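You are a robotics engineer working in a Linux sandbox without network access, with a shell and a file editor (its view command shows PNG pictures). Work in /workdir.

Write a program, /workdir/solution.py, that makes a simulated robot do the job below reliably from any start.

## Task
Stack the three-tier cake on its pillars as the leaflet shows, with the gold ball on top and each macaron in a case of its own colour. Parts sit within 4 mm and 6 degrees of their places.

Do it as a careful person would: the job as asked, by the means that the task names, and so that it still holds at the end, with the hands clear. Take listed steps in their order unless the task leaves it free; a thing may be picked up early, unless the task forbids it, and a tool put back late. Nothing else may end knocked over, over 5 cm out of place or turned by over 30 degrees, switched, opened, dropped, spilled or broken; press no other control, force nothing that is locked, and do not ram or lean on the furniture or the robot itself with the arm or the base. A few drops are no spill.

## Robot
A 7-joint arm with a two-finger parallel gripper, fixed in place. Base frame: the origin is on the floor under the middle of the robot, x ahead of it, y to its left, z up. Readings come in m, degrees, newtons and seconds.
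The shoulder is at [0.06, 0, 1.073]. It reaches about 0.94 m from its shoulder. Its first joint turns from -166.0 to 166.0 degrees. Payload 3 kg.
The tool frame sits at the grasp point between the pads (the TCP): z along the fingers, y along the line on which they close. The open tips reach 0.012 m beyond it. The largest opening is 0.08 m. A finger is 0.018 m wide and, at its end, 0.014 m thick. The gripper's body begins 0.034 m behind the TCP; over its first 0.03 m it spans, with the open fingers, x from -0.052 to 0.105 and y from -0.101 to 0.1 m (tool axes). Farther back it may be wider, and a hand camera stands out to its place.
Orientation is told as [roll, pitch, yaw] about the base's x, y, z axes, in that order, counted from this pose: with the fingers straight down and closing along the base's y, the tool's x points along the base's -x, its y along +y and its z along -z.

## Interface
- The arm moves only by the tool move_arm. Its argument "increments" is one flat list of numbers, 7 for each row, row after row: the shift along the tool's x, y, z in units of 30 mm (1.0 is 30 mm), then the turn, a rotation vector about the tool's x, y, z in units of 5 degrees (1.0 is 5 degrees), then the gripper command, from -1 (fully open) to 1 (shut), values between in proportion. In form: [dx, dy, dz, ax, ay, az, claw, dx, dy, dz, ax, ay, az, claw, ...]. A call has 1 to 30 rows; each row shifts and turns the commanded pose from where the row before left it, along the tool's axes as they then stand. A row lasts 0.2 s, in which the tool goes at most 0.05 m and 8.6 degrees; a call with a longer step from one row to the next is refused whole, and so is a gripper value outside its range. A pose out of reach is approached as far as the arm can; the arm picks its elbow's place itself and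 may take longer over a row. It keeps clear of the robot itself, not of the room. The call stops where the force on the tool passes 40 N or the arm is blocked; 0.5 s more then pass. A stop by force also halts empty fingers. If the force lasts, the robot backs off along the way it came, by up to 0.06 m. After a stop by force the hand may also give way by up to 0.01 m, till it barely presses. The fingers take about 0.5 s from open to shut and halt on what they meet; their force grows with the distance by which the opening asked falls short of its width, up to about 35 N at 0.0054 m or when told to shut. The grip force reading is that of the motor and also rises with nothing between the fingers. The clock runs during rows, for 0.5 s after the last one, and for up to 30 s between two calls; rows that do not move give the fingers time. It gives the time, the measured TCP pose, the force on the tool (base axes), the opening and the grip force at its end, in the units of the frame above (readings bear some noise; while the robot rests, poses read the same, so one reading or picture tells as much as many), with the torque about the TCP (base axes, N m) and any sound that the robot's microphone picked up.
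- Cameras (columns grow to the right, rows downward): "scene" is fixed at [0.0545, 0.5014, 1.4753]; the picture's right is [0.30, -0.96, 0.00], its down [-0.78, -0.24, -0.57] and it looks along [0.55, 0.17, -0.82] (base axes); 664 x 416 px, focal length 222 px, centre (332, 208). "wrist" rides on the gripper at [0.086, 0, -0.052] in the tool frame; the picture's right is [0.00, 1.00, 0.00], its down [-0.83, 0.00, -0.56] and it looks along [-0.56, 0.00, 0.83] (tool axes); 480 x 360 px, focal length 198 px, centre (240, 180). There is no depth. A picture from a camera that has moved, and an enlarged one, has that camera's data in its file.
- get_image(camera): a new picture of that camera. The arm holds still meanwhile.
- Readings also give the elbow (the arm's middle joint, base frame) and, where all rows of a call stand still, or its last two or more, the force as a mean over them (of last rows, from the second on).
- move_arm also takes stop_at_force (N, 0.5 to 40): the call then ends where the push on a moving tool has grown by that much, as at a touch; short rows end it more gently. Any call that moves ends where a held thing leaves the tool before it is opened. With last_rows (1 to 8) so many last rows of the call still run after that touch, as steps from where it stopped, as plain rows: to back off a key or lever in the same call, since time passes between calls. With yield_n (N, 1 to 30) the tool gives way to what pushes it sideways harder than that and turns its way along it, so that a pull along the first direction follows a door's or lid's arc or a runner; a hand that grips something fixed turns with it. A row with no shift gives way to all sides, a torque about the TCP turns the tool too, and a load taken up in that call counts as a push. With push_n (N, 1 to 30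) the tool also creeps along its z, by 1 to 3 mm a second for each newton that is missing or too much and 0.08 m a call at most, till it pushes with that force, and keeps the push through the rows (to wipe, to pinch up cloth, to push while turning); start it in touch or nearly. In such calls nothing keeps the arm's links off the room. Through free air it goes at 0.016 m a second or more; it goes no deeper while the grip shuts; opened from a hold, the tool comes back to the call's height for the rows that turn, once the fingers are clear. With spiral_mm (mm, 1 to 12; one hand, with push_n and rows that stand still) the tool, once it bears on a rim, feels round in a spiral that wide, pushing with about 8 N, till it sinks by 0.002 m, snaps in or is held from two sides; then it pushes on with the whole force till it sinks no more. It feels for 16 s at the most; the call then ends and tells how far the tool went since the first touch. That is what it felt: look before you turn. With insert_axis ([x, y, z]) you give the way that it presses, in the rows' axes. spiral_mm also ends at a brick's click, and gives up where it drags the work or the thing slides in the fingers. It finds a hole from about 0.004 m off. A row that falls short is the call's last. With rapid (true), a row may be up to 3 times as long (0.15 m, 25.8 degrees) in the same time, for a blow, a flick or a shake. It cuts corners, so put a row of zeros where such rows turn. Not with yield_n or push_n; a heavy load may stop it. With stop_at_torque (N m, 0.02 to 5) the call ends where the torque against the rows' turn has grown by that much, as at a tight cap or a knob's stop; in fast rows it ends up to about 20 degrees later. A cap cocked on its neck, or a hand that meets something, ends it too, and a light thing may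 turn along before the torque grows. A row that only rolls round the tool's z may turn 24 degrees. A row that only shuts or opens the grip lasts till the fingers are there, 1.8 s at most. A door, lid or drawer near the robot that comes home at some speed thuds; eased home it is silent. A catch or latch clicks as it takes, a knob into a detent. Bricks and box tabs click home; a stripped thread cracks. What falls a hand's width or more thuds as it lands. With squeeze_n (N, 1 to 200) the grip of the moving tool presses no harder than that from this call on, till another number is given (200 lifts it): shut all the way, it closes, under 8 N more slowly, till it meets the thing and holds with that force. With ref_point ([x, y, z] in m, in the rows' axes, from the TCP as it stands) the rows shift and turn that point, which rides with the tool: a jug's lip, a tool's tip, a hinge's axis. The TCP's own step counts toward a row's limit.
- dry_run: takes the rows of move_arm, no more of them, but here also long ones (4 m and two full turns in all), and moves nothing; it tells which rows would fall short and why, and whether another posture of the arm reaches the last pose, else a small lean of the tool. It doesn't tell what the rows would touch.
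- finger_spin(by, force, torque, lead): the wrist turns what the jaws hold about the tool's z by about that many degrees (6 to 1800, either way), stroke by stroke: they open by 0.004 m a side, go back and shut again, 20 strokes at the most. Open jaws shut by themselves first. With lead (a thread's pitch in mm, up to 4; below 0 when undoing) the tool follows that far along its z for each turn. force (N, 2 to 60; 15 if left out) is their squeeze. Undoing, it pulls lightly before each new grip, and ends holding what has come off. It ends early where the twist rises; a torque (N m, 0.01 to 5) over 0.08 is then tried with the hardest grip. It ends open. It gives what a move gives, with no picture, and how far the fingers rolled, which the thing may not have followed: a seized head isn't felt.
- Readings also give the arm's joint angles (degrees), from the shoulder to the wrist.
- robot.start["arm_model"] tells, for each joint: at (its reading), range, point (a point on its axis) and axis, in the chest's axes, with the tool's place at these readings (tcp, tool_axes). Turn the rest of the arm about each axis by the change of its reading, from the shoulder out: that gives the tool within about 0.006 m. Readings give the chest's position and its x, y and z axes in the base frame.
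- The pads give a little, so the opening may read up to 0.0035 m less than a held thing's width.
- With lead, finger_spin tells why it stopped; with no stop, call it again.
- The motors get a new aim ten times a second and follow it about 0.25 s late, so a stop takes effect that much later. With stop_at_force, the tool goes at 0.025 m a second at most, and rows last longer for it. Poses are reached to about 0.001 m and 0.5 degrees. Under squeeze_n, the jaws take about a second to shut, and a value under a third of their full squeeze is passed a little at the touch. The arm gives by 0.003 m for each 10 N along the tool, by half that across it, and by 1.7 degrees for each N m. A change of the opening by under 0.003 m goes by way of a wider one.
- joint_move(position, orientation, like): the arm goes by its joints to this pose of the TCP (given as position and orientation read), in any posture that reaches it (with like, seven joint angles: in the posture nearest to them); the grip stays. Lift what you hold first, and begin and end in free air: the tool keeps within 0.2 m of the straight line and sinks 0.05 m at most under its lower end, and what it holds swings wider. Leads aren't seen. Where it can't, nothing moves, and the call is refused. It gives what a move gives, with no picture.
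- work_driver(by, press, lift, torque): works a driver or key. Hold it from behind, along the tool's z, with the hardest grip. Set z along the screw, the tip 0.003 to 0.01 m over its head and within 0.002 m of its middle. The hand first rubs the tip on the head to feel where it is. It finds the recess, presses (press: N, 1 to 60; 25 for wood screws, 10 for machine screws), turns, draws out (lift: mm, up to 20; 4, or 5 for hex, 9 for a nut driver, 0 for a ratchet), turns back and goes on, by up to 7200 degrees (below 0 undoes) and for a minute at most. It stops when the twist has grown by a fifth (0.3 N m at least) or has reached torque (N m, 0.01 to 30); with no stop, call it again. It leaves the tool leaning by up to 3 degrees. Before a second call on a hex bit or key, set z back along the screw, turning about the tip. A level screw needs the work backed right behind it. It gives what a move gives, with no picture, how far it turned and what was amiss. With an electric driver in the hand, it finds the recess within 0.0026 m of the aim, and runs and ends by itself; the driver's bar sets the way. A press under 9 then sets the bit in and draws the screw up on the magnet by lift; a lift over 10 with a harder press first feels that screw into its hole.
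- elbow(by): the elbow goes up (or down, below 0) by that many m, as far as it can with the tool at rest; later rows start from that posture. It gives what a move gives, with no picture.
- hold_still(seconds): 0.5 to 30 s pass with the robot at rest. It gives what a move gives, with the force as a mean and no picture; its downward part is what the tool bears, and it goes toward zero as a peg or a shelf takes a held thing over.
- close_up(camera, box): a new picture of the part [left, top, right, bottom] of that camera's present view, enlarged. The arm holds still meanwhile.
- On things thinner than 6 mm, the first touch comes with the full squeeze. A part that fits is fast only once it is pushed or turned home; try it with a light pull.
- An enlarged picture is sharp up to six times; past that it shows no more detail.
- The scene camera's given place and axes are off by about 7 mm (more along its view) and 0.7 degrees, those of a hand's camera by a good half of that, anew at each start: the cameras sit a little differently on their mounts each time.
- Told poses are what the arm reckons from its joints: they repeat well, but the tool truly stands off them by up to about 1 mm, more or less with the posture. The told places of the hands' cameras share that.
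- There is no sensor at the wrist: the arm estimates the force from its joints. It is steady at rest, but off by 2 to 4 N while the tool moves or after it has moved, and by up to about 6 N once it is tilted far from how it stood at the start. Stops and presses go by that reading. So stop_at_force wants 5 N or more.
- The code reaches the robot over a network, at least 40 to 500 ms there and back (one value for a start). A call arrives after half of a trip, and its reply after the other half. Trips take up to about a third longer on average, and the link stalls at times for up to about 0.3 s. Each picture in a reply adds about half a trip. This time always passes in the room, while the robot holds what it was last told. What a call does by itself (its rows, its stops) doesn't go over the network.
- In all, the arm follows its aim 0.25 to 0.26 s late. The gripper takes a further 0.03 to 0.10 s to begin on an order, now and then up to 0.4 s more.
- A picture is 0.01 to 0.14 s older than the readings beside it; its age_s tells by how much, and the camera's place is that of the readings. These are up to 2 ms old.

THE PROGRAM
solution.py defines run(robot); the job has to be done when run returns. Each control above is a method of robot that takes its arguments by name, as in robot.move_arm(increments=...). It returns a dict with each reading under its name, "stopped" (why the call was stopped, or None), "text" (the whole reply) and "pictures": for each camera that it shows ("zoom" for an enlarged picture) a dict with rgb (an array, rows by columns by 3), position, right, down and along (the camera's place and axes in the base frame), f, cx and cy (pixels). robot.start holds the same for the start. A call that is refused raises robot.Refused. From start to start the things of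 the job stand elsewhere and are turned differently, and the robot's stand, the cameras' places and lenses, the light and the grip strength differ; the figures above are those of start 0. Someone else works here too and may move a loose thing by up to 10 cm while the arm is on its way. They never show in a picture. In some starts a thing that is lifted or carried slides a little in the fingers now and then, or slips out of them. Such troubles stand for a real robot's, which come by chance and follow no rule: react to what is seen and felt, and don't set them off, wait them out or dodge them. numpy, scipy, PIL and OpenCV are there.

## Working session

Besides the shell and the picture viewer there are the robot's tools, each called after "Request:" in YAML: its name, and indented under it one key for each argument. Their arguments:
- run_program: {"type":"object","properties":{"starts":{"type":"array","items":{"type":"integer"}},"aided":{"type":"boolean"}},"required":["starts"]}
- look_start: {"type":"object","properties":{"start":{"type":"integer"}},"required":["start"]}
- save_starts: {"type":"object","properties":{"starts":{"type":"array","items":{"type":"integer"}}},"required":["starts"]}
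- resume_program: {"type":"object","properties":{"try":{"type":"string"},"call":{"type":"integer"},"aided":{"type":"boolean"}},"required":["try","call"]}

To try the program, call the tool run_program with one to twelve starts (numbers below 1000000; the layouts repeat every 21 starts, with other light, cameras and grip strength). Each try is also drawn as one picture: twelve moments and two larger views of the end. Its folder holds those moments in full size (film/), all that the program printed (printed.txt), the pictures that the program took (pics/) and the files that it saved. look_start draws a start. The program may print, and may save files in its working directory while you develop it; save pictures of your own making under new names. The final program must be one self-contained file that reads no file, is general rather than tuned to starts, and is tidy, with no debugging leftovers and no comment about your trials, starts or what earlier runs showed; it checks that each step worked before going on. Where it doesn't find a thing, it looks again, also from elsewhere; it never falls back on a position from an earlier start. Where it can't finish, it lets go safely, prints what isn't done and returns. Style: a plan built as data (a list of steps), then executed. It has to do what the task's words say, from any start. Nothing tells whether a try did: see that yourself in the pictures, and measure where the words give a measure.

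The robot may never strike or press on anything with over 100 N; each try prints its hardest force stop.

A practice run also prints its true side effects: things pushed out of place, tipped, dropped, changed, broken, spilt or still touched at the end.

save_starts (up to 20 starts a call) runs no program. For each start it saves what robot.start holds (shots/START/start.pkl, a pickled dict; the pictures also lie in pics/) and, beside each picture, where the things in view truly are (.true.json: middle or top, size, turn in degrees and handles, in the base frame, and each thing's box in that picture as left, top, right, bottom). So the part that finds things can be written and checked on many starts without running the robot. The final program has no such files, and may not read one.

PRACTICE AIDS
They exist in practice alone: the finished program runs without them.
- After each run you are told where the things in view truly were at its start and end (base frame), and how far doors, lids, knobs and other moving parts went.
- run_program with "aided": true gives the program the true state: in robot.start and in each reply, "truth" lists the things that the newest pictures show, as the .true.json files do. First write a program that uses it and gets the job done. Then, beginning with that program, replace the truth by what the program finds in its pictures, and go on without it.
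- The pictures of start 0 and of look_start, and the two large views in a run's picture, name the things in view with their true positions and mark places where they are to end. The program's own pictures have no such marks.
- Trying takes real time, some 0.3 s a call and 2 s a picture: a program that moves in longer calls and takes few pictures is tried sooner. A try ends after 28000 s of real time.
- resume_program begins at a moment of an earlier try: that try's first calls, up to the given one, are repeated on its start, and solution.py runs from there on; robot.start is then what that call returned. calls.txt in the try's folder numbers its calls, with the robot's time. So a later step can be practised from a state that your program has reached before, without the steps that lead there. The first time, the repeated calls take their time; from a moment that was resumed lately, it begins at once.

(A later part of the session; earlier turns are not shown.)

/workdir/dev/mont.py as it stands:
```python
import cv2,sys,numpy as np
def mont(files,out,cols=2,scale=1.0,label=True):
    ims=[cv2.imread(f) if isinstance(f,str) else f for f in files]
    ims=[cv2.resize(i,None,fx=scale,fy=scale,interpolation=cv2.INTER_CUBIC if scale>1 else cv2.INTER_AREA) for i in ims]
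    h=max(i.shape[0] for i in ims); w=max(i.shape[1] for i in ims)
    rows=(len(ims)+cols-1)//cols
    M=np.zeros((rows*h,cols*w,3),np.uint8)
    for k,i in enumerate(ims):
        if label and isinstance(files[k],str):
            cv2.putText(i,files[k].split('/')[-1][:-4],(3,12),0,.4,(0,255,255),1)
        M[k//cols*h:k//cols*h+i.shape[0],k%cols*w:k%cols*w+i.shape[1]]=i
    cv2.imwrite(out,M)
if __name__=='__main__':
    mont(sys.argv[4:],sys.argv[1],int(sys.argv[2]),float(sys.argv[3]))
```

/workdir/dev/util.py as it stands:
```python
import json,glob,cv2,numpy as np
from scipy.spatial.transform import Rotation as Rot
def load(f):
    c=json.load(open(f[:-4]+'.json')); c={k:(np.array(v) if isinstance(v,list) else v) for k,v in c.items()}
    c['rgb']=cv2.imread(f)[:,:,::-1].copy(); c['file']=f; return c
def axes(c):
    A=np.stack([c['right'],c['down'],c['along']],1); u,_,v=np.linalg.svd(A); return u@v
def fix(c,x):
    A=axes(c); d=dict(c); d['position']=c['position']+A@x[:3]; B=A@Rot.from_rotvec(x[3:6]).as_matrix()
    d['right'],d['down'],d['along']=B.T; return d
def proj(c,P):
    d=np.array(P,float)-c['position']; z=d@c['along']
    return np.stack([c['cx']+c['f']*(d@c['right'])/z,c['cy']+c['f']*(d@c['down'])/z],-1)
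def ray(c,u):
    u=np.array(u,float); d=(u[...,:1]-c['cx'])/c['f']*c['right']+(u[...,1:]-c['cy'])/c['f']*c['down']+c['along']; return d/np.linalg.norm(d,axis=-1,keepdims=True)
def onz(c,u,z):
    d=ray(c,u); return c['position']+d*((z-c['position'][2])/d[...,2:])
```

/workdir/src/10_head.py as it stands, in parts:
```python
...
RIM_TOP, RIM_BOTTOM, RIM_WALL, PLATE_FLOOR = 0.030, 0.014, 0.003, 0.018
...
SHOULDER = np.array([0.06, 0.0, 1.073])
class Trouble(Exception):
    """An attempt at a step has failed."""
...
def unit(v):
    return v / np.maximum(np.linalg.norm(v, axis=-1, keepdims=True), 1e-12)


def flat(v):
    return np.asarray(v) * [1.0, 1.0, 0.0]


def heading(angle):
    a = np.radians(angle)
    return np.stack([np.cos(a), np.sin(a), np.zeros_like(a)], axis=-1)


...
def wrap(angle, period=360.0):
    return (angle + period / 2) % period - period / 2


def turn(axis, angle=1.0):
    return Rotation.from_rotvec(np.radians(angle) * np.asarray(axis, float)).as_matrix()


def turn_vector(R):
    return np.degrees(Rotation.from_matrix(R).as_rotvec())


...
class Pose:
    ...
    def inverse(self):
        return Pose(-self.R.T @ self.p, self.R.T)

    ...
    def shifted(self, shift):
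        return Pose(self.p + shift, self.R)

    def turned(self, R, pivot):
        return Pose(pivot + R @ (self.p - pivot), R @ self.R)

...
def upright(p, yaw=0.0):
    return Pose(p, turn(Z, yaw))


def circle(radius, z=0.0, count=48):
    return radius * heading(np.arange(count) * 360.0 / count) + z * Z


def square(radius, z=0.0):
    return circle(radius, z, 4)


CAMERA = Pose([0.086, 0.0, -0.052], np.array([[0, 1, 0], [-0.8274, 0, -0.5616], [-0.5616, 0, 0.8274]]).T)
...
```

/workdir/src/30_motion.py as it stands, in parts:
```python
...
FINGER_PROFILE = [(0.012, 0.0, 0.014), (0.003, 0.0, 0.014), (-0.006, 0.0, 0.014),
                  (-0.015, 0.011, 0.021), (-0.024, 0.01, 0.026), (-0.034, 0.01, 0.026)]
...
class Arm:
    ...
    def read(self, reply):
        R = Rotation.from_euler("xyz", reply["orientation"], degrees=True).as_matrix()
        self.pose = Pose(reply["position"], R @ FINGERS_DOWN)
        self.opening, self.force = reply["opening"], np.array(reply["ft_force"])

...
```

View /tmp/a.png

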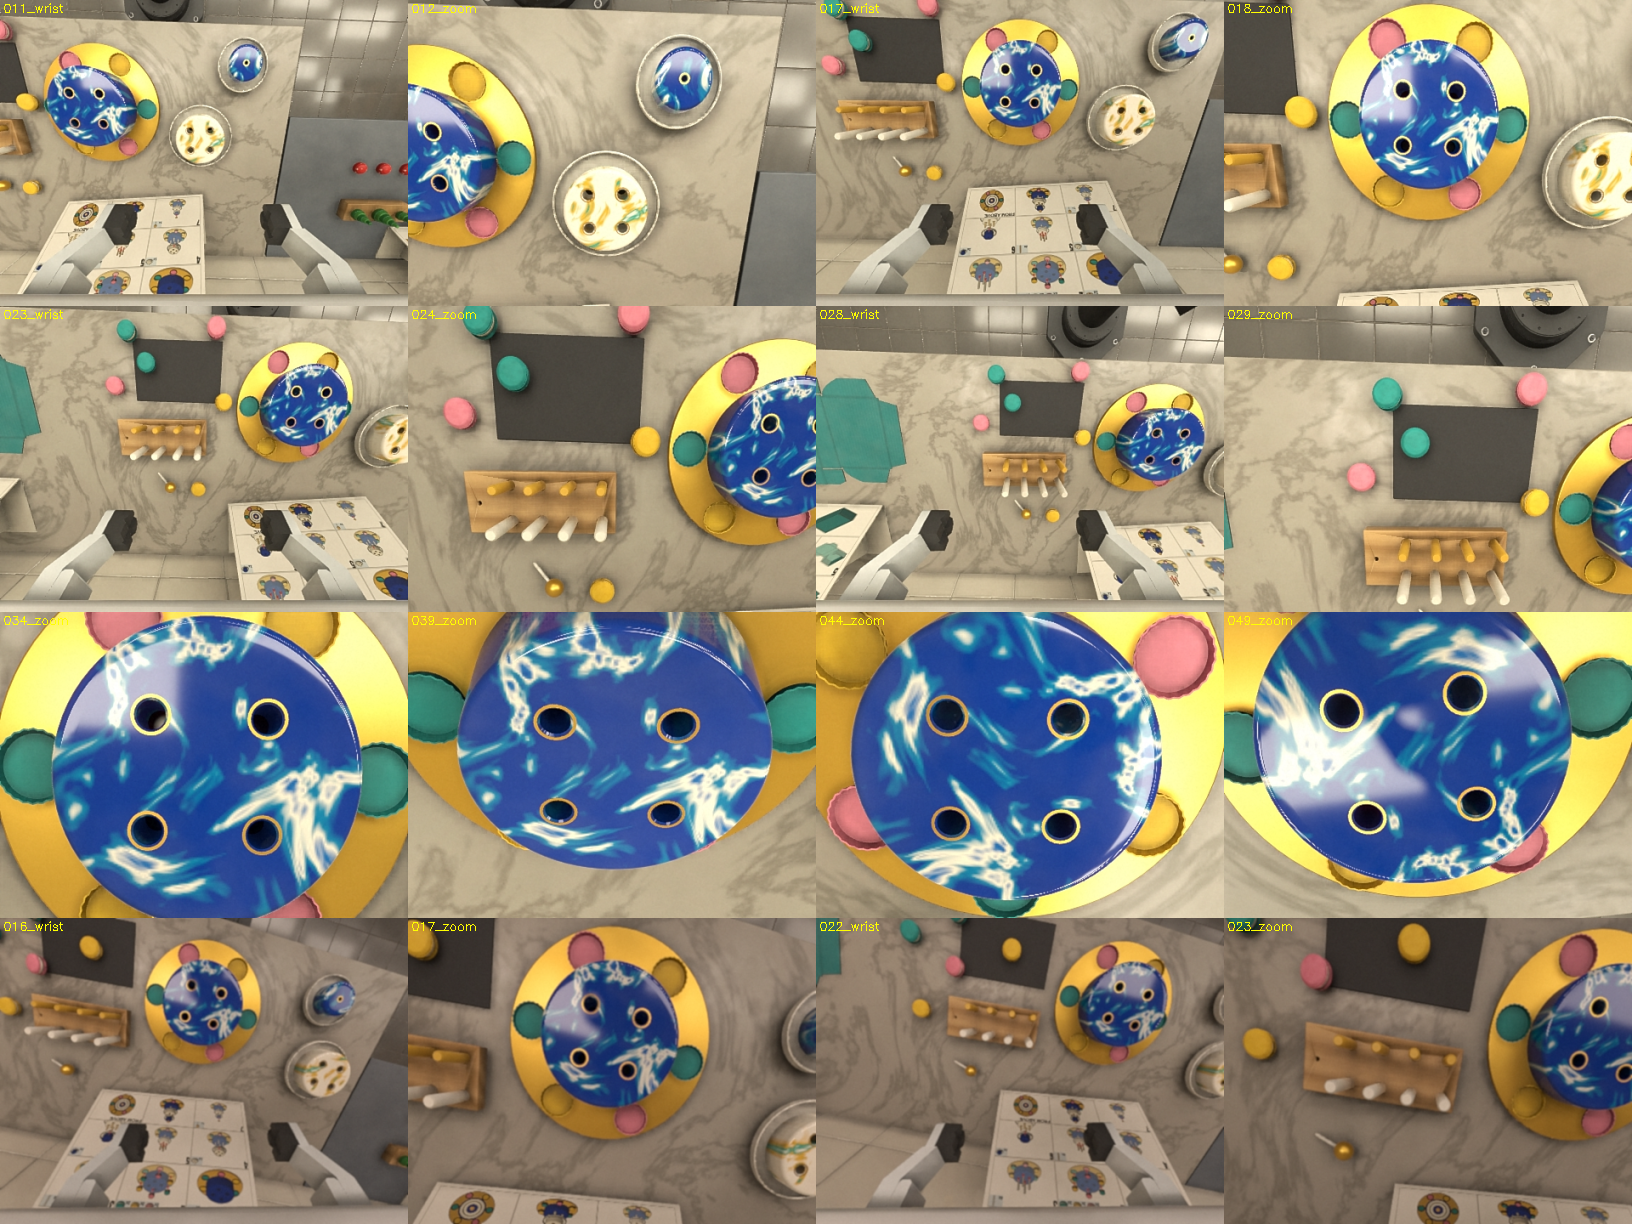

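```bash
cd /workdir; cat > src/20_vision.py <<'E'

# ------------------------------------------------------------------------------------------ vision

TINTS = {"pink": (-20.0, 0.16, 28.0), "teal": (183.0, 0.33, 24.0), "yellow": (47.0, 0.33, 22.0),
         "blue": (232.0, 0.35, 28.0), "wood": (30.0, 0.16, 30.0)}


class Lens:
    """What is known of a camera beyond its told data: how it sits, and the counter's colour in it."""

    def __init__(self, white):
        self.mount, self.white = Pose(), np.array(white, np.float32)


class View:
    def __init__(self, picture, lens, opening=None):
        left, _, right = np.linalg.svd(np.column_stack([picture[k] for k in ("right", "down", "along")]))
        self.told, self.lens, self.opening = Pose(picture["position"], left @ right), lens, opening
        self.f, self.centre = picture["f"], np.array([picture["cx"], picture["cy"]]) - 0.5
        self.rgb = np.asarray(picture["rgb"], np.float32)
        self.size = np.array(self.rgb.shape[1::-1])
        self.channels = {}

    @property
    def pose(self):
        return self.told @ self.lens.mount

    @property
    def tool(self):
        return self.told @ CAMERA.inverse

    def project(self, points):
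        local = self.pose.inverse(points)
        return self.centre + self.f * local[..., :2] / np.maximum(local[..., 2:], 1e-3)

    def ray(self, pixels):
        xy = (np.asarray(pixels) - self.centre) / self.f
        return unit(np.concatenate([xy, np.ones_like(xy[..., :1])], axis=-1) @ self.pose.R.T)

    def pixel_size(self, point):
        return max(float(self.pose.inverse(point)[2]), 0.01) / self.f

    def channel(self, name):
        if name not in self.channels:
            self.channels[name] = self.work_out(name).astype(np.float32)
        return self.channels[name]

    def work_out(self, name):
        if name == "free":
            return self.clear_of_hand()
        colour = self.rgb / self.lens.white
        r, g, b = np.moveaxis(colour / (colour.sum(axis=2, keepdims=True) + 0.15), 2, 0)
        if name == "light":
            return np.log(colour.mean(axis=2) + 0.12)
        if name == "warm":
            return 2 * (r - b)
        if name == "colour":
            return np.dstack([self.channel("light"), 3 * (r - g), 3 * (g - b)])
        hue, fullness, spread = TINTS[name]
        u, v = r - (g + b) / 2, 0.866 * (g - b)
        off = wrap(np.degrees(np.arctan2(v, u)) - hue) / spread
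        return np.minimum(np.hypot(u, v) / fullness, 1.0) * np.exp(-off ** 4)

    def clear_of_hand(self):
        mask = np.ones(self.rgb.shape[:2], np.uint8)
        if self.opening is not None:
            pieces = [[(x, side * (self.opening / 2 + y), z) for x in (-0.011, 0.011) for z, inner, outer in pair
                       for y in (inner + 0.0005, outer + 0.0015)]
                      for pair in zip(FINGER_PROFILE, FINGER_PROFILE[1:]) for side in (-1, 1)]
            pieces.append(list(itertools.product((-0.02, 0.021), (-0.1, 0.1), (-0.033, -0.06))))
            for piece in pieces:
                cv2.fillConvexPoly(mask, np.int32(hull(self.project(self.tool(piece)))), 0)
        return mask

    def sample(self, name, pixels, border=cv2.BORDER_REPLICATE):
        grid = np.float32(pixels).reshape(len(pixels), -1, 2)
        values = cv2.remap(self.channel(name), grid, None, cv2.INTER_LINEAR, borderMode=border)
        return values.reshape(pixels.shape[:-1] + values.shape[2:])

    def shows(self, pixels):
        return self.sample("free", pixels, cv2.BORDER_CONSTANT) > 0.99


def hull(pixels):
    return cv2.convexHull(np.float32(pixels))[:, 0]


def within(outline, pixels, margin=0.0):
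    return np.array([cv2.pointPolygonTest(outline, (float(u), float(v)), True) > -margin for u, v in pixels], bool)


class Map:
    """A level grid on which pictures are laid out as seen from straight above."""

    def __init__(self, centre, half, step):
        self.step = step
        ticks = np.arange(-half, half + step / 2, step)
        self.points = np.dstack([*np.meshgrid(ticks, ticks), np.zeros((len(ticks),) * 2)]) + centre

    def draw(self, view, channel):
        """A channel of a view, and where the view shows the grid at all."""
        pixels = view.project(self.points)
        return view.sample(channel, pixels), view.shows(pixels).astype(np.float32)

    def ring(self, inner, outer):
        """A kernel that averages over a ring."""
        reach = int(outer / self.step) + 2
        r = np.hypot(*np.mgrid[-reach:reach + 1, -reach:reach + 1]) * self.step
        kernel = np.clip(np.minimum(r - inner if inner else 1.0, outer - r) / self.step + 0.5, 0, 1)
        return np.float32(kernel / kernel.sum())

    def mean(self, image, inner, outer):
        return cv2.filter2D(np.float32(image), -1, self.ring(inner, outer), borderType=cv2.BORDER_CONSTANT)

    def at(self, image, points):
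        cells = np.float32((points - self.points[0, 0])[..., :2] / self.step)
        return cv2.remap(np.float32(image), cells.reshape(len(cells), -1, 2), None, cv2.INTER_LINEAR).reshape(cells.shape[:-1])

    def peaks(self, score, least, apart, most=12):
        score, found = score.copy(), []
        while len(found) < most and score.max() > least:
            cell = np.unravel_index(score.argmax(), score.shape)
            found.append((self.points[cell], float(score[cell])))
            score[np.linalg.norm(self.points - self.points[cell], axis=2) < apart] = -np.inf
        return found


@dataclass
class Edge:
    """Points of a model's edge in one view; the channel falls along the normals, or is colour and just changes."""
    view: View
    points: np.ndarray
    normals: np.ndarray
    channel: str

    def where(self, keep):
        return Edge(self.view, self.points[keep], self.normals[keep], self.channel)

    def outside(self, pose, bodies, margin=0.0015):
        """Leaves out what the given convex bodies (sets of points in the base frame) cover."""
        edge = self
        for body in bodies:
            pixels = self.view.project(pose(edge.points))
            edge = edge.where(~within(hull(self.view.project(body)), pixels, margin / self.view.pixel_size(pose.p)))
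        return edge


def revolved(profile):
    return np.vstack([circle(radius, z, 60) for radius, z in profile])


def outline_edge(view, pose, body, channel, count=90):
    """The outline of a convex body."""
    pixels = view.project(pose(body))
    order = cv2.convexHull(np.float32(pixels), returnPoints=False)[:, 0]
    order = np.append(order, order[0])
    sides = np.diff(pixels[order], axis=0)
    marks = np.concatenate([[0.0], np.cumsum(np.linalg.norm(sides, axis=1))])
    places = (np.arange(count) + 0.5) / count * marks[-1]
    points = np.column_stack([np.interp(places, marks, body[order, k]) for k in range(3)])
    return Edge(view, points, unit(sides[np.searchsorted(marks, places) - 1][:, ::-1] * [1, -1]), channel)


def circle_edge(view, pose, centre, radius, channel, falls=1, count=48):
    """A circle round a model's upright; the channel falls outward (1) or inward (-1)."""
    out = circle(1.0, 0.0, count)
    points = centre + radius * out
    pixels = view.project(pose(points))
    normals = unit((view.project(pose(points + 1e-4 * np.cross(Z, out))) - pixels)[:, ::-1] * [1, -1])
    sign = np.sign(np.sum(normals * (view.project(pose(points + 1e-4 * out)) - pixels), axis=1))
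    return Edge(view, points, falls * sign[:, None] * normals, channel)


def step_across(edge, pixels, gap):
    """How strongly the picture changes across an edge, for any number of placings of it."""
    before, after = (edge.view.sample(edge.channel, pixels + side * gap * edge.normals) for side in (-1, 1))
    return np.linalg.norm(before - after, axis=-1) if edge.channel == "colour" else before - after


def trace(edge, pose, reach):
    """Looks across an edge for where the picture has it: the pixels found and their weights."""
    view, size = edge.view, edge.view.pixel_size(pose(edge.points).mean(axis=0))
    pixels = view.project(pose(edge.points))
    span = max(reach / size, 2.5)
    ticks = np.arange(-int(2 * span) - 6, int(2 * span) + 7) / 2
    lines = pixels[:, None] + ticks[:, None] * edge.normals[:, None]
    along = (edge.normals[:, ::-1] * [1, -1])[:, None]
    profile = sum(view.sample(edge.channel, lines + k * along) for k in (-2, -1, 0, 1, 2)) / 5
    slope = -2 * gaussian_filter1d(profile, 2.4, axis=1, order=1, mode="nearest")
    slope = np.linalg.norm(slope, axis=2) if edge.channel == "colour" else slope
    peaked = (slope >= np.roll(slope, 1, axis=1)) & (slope >= np.roll(slope, -1, axis=1)) & (np.abs(ticks) <= span)
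    worth = np.sqrt(np.maximum(slope, 0)) * np.exp(-0.5 * (ticks / span) ** 2) * peaked
    best, rows = np.clip(worth.argmax(axis=1), 1, len(ticks) - 2), np.arange(len(pixels))
    a, b, c = (slope[rows, best + k] for k in (-1, 0, 1))
    offsets = ticks[best] + np.clip(0.25 * (a - c) / np.minimum(a - 2 * b + c, -1e-9), -0.25, 0.25)
    found = pixels + offsets[:, None] * edge.normals
    weights = np.clip((b - 0.004) / 0.03, 0, 1) * (worth.max(axis=1) > 0) * view.shows(found)
    return found, weights, size


def visible(edges, pose):
    edges = [e.where(e.view.shows(e.view.project(pose(e.points)))) for e in edges if len(e.points)]
    return [e for e in edges if len(e.points)]


def misses(pose, traces):
    """Weighted distances, in millimetres, between a model's edges and those traced."""
    return np.concatenate([1e3 * size * np.sqrt(weights)
                           * np.sum((edge.view.project(pose(edge.points)) - found) * edge.normals, axis=1)
                           for edge, (found, weights, size) in traces])


@dataclass
class Fit:
    pose: Pose
    support: float


def nudged(pose, change, pivot, frame):
    """Shifts (mm) and turns (degrees) a pose about one of its own points, along a frame's axes."""
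    return pose.turned(turn(frame @ change[3:]), pose(pivot)).shifted(frame @ change[:3] / 1e3)


def fit(edges_of, views, guess, spread, reaches, pivot=np.zeros(3), frame=np.eye(3), start=None):
    """Fits a model to its edges; spread tells how far (mm, degrees) it may be from the guess in each freedom."""
    spread = np.array(spread, float)
    free = spread > 0
    change = np.zeros(6) if start is None else np.array(start, float)

    def pose_of(values):
        change[free] = values
        return nudged(guess, change, pivot, frame)

    pose, support = pose_of(change[free]), 0.0
    for reach in reaches:
        edges = visible([edge for view in views for edge in edges_of(view, pose)], pose)
        if sum(len(edge.points) for edge in edges) < 12:
            return Fit(pose, 0.0)
        traces = [(edge, trace(edge, pose, reach)) for edge in edges]
        near = max(0.2 * reach * 1e3, 0.5e3 * min(size for _, (_, _, size) in traces))

        def residuals(values):
            d = misses(pose_of(values), traces) / near
            return np.concatenate([0.6 * np.sign(d) * np.sqrt(np.log1p(d * d)), values / spread[free]])

        pose = pose_of(least_squares(residuals, change[free], max_nfev=12, diff_step=None, x_scale=1.0).x)
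        support = float(np.mean(np.concatenate([
            (weights > 0.15) & (np.abs(np.sum((edge.view.project(pose(edge.points)) - found) * edge.normals, axis=1))
                                < max(1.0, 0.0006 / size)) for edge, (found, weights, size) in traces])))
    return Fit(pose, support)


def search(edges_of, views, guess, ranges, gap, pivot=np.zeros(3), frame=np.eye(3), most=3):
    """The changes (mm, degrees) out of a grid at which a model's edges meet the most contrast."""
    changes = np.array(list(itertools.product(*ranges)), float)
    turns = Rotation.from_rotvec(np.radians(changes[:, 3:] @ frame.T)).as_matrix()
    score = np.zeros(len(changes))
    for edge in (edge for view in views for edge in edges_of(view, guess) if len(edge.points)):
        edge = edge.where(slice(None, None, 2))
        arms = (guess(edge.points) - guess(pivot)) @ turns.transpose(0, 2, 1)
        pixels = edge.view.project(arms + (guess(pivot) + changes[:, :3] @ frame.T / 1e3)[:, None])
        steps = step_across(edge, pixels, max(gap / edge.view.pixel_size(guess(pivot)), 1.0))
        score += np.sum(np.tanh(steps / 0.35) * edge.view.shows(pixels), axis=1)
    steps = np.array([np.ptp(r) / (len(r) - 1) if len(r) > 1 else 1.0 for r in ranges])
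    best = []
    while len(best) < most and np.isfinite(score.max()):
        best.append(changes[score.argmax()])
        score[np.abs((changes - best[-1]) / steps).max(axis=1) < 2.5] = -np.inf
    return best


def span(reach, step):
    return np.arange(-np.floor(reach / step), np.floor(reach / step) + 1) * step

E
cat > src/25_models.py <<'E'

# ------------------------------------------------------------------------------------------ shapes

@dataclass(frozen=True)
class TierShape:
    radius: float
    height: float
    socket_circle: float
    ring: tuple
    socket_depth: float
    rim: float = 0.0

    @property
    def sockets(self):
        return square(self.socket_circle, self.height)[:4 if self.socket_circle else 1]

    @property
    def cake(self):
        return revolved([(self.radius, PLATE_FLOOR), (self.radius, self.height - 0.003), (self.radius - 0.003, self.height)])

    def socket_edges(self, view, pose):
        return [circle_edge(view, pose, centre, radius, "warm", falls, 32)
                for centre in self.sockets for radius, falls in zip(self.ring, (-1, 1))]

    def rim_edges(self, view, pose):
        eye = pose.inverse(view.pose.p)
        behind = self.cake[(self.cake - self.height / 2 * Z) @ flat(eye) > -1]
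        edges = []
        for radius, falls in ((self.rim, 1), (self.rim - RIM_WALL, -1)):
            edge = circle_edge(view, pose, (RIM_TOP - 0.001) * Z, radius, "light", falls, 120)
            far = flat(edge.points) @ flat(eye) < self.radius * np.linalg.norm(flat(eye))
            edges += [edge.where(~far), edge.where(far).outside(pose, [pose(behind)])]
        wall = circle_edge(view, pose, (RIM_BOTTOM + 0.0005) * Z, self.rim, "colour", 1, 120)
        facing = np.sum(unit(flat(wall.points)) * unit(eye - wall.points), axis=1) > 0.25
        return edges + [wall.where(facing)]

    def edges(self, view, pose):
        steep = unit(view.pose.p - pose(self.height * Z)) @ pose.axis > 0.3
        return self.rim_edges(view, pose) + (self.socket_edges(view, pose) if steep else [])


BOTTOM = TierShape(0.09, 0.072, 0.0467, (0.0097, 0.0113), 0.060)
MIDDLE = TierShape(0.059, 0.068, 0.034, (0.0086, 0.0106), 0.050, rim=0.082)
TOP = TierShape(0.0365, 0.060, 0.0, (0.0045, 0.0065), 0.040, rim=0.058)

E
cat > src/40_find.py <<'E'

# ----------------------------------------------------------------------------------------- finders

def spot_cake(view, counter):
    """Where a large blue disc stands on gold, roughly."""
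    chart = Map(SHOULDER * [1, 1, 0] + (counter + 0.05) * Z, 1.0, 0.005)
    blue, shown = chart.draw(view, "blue")
    gold = chart.draw(view, "yellow")[0] * shown
    score = np.minimum(chart.mean(blue * shown > 0.5, 0, 0.08), 1.5 * chart.mean(gold > 0.5, 0.095, 0.16))
    return [p for p, _ in chart.peaks(score, 0.22, 0.3, 1)]


def socket_pattern(shape, view, centre, reach):
    """The best place and turn near a centre for a tier's four dark, gold-ringed sockets."""
    chart = Map(centre + shape.height * Z, reach + 0.07, 0.0008)
    (light, shown), warm = chart.draw(view, "light"), chart.draw(view, "warm")[0]
    inner, outer = shape.ring
    darkness = np.tanh(chart.mean(light, inner, outer + 0.002) - chart.mean(light, 0, inner - 0.0025))
    gold = np.tanh(2 * (chart.mean(warm, inner, outer) - chart.mean(warm, 0, inner - 0.001)))
    score = cv2.GaussianBlur((darkness + gold) * shown, (0, 0), 1.5)
    places = Map(centre, reach, 0.0012).points
    sums = np.array([np.sqrt(np.maximum(chart.at(score, places[:, :, None] + shape.sockets @ turn(Z, yaw).T), 0)).mean(axis=2)
                     for yaw in range(0, 90, 2)])
    k, row, column = np.unravel_index(sums.argmax(), sums.shape)
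    return upright(places[row, column], 2.0 * k)


def calibrate(lens, views, cake):
    """Finds how the hand camera sits, and with it the bottom tier, from views of the sockets."""
    def apply(values):
        lens.mount = Pose(values[:3] / 1e3, turn(values[3:6]))
        return nudged(cake, np.r_[values[6:9], 0, 0, values[9]], np.zeros(3), np.eye(3))

    traces = []
    for view in views:
        rough = socket_pattern(BOTTOM, view, cake.p, 0.03)
        rough = upright(rough.p, cake.yaw + wrap(rough.yaw - cake.yaw, 90))
        seen = fit(BOTTOM.socket_edges, [view], rough, (9, 9, 9, 1, 1, 3), (0.002, 0.0012, 0.0007))
        if seen.support > 0.6:
            traces += [(edge, trace(edge, seen.pose, 0.0006))
                       for edge in visible(BOTTOM.socket_edges(view, seen.pose), seen.pose)]
    if len({id(edge.view) for edge, _ in traces}) < 4:
        raise Trouble("the bottom tier's sockets aren't clear in the pictures")
    prior = np.array([4, 4, 4, 0.4, 0.4, 0.4, 50, 50, 50, 10])
    values = np.zeros(10)
    for near in (5.0, 0.4):
        values = least_squares(lambda v: np.r_[misses(apply(v), traces), 0.3 * v / prior], values,
                               loss="soft_l1", f_scale=near).x
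    cake = apply(values)
    if np.median(np.abs(misses(cake, traces))) > 0.5:
        raise Trouble("the views of the bottom tier disagree")
    return cake


def counter_colour(view, centre):
    points = np.vstack([circle(radius, 0.0, 120) for radius in np.arange(0.165, 0.25, 0.01)]) + centre
    pixels = view.project(points)
    u, v = pixels[view.shows(pixels)].round().astype(int).T
    colours = view.rgb[v, u]
    colours = colours[colours.sum(axis=1) > np.percentile(colours.sum(axis=1), 35)]
    return np.median(colours, axis=0)

E
cat > dev/off.py <<'E'
import sys,glob,json,time,pickle; sys.path.insert(0,'/workdir/dev')
for f in sorted(glob.glob('/workdir/src/[1-8]*.py')): exec(compile(open(f).read(),f,'exec'))
import util
from mont import mont
np.set_printoptions(precision=4,suppress=True,linewidth=170)
def truth0(s): return json.load(open(f'/workdir/shots/{s}/pics/000_scene.true.json'))['things']
def overlay(view,edges,pose,scale=1,col=(0,255,0),im=None):
    if im is None: im=cv2.resize(np.uint8(view.rgb[:,:,::-1]),None,fx=scale,fy=scale,interpolation=cv2.INTER_CUBIC)
    for e in visible(edges,pose):
        for u in view.project(pose(e.points)): cv2.circle(im,tuple(np.int32(((u+.5)*scale-.5)*8)),6,col,-1,cv2.LINE_AA,3)
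    return im
E
cat > dev/t_cal.py <<'E'
exec(open('/workdir/dev/off.py').read())
out={}
for s in (0,1,3,4,5,6,7,8):
    fs=sorted(glob.glob(f'runs/009_start{s}/pics/*.png')); t=time.time()
    pics=[util.load(f) for f in fs]
    lens=Lens(np.median(pics[1]['rgb'].reshape(-1,3),0)); V=[View(p,lens,.08) for p in pics[1:]]
    sv=View(pics[0],Lens(np.median(pics[0]['rgb'].reshape(-1,3),0)))
    a=spot_cake(sv,.74); b=spot_cake(V[0],.74); c=spot_cake(V[4],.74)[0]
    lens.white=counter_colour(V[4],flat(c)+.74*Z)
    for v in V: v.channels={}
    rough=socket_pattern(BOTTOM,V[5],flat(c)+.74*Z,.04)
    cake=calibrate(lens,V[-5:],rough)
    print(s,a,b,c,'|',cake.p,round(cake.yaw,2),lens.mount.p*1e3,turn_vector(lens.mount.R).round(2),lens.white,round(time.time()-t,1))
    out[s]=(lens.mount.p,lens.mount.R,lens.white,cake.p,cake.yaw)
    st=[]
    for th in truth0(s):
        if 'tier' in th['name'] or 'long' in th['name']: continue
        P=np.array(th['centre']); P[2]=th['foot_top_z'][1] if 'choc' not in th['name'] else P[2]
        if 'short' in th['name']:
            if st and any(x[0]=='short' for x in st): continue
        if 'choc' in th['name']: P=P+heading(th['yaw']-90)*.02+[0,0,.005]
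        for v in V[6:10]:
            u=v.project(P[None])
            if v.shows(u)[0]:
                col=v.rgb[int(u[0,1]+.5),int(u[0,0]+.5)]/lens.white; r,g,b_=col/(col.sum()+.15); uu,vv=r-(g+b_)/2,.866*(g-b_)
                st.append((th['name'][:5].strip(),int(np.degrees(np.arctan2(vv,uu))),round(float(np.hypot(uu,vv)),2))); break
    P=np.mean([t['centre'] for t in truth0(s) if 'pillar' in t['name']],0); P[2]=.771; v=V[7]; u=v.project(P[None]); col=v.rgb[int(u[0,1]+.5),int(u[0,0]+.5)]/lens.white; r,g,b_=col/(col.sum()+.15); uu,vv=r-(g+b_)/2,.866*(g-b_)
    print('    ',sorted(st),'wood',int(np.degrees(np.arctan2(vv,uu))),round(float(np.hypot(uu,vv)),2))
pickle.dump(out,open('/tmp/cals.pkl','wb'))
E
python3 dev/t_cal.py | sed "s/array//g; s/'//g"
```

```text
Traceback (most recent call last):
  File "/workdir/dev/t_cal.py", line 12, in <module>
    cake=calibrate(lens,V[-5:],rough)
  File "/workdir/src/40_find.py", line 43, in calibrate
    raise Trouble("the bottom tier's sockets aren't clear in the pictures")
Trouble: the bottom tier's sockets aren't clear in the pictures
```

```bash
cd /workdir; ls; ls src dev runs; wc -l src/*.py
```

```text
dev
pics
runs
shots
solution.py
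src
start0
dev:
ba.py
base.py
collect.py
dims.py
dims2.py
mont.py
off.py
t_cal.py
util.py

runs:
002_start3
003_start3
004_start0
005_start0
006_start0
006_start3
007_start3
008_start0
009_start0
009_start1
009_start2
009_start3
009_start4
009_start5
009_start6
009_start7
009_start8
009_start9

src:
10_head.py
20_vision.py
25_models.py
30_motion.py
40_find.py
  148 src/10_head.py
  274 src/20_vision.py
   45 src/25_models.py
  225 src/30_motion.py
   62 src/40_find.py
  754 total
```

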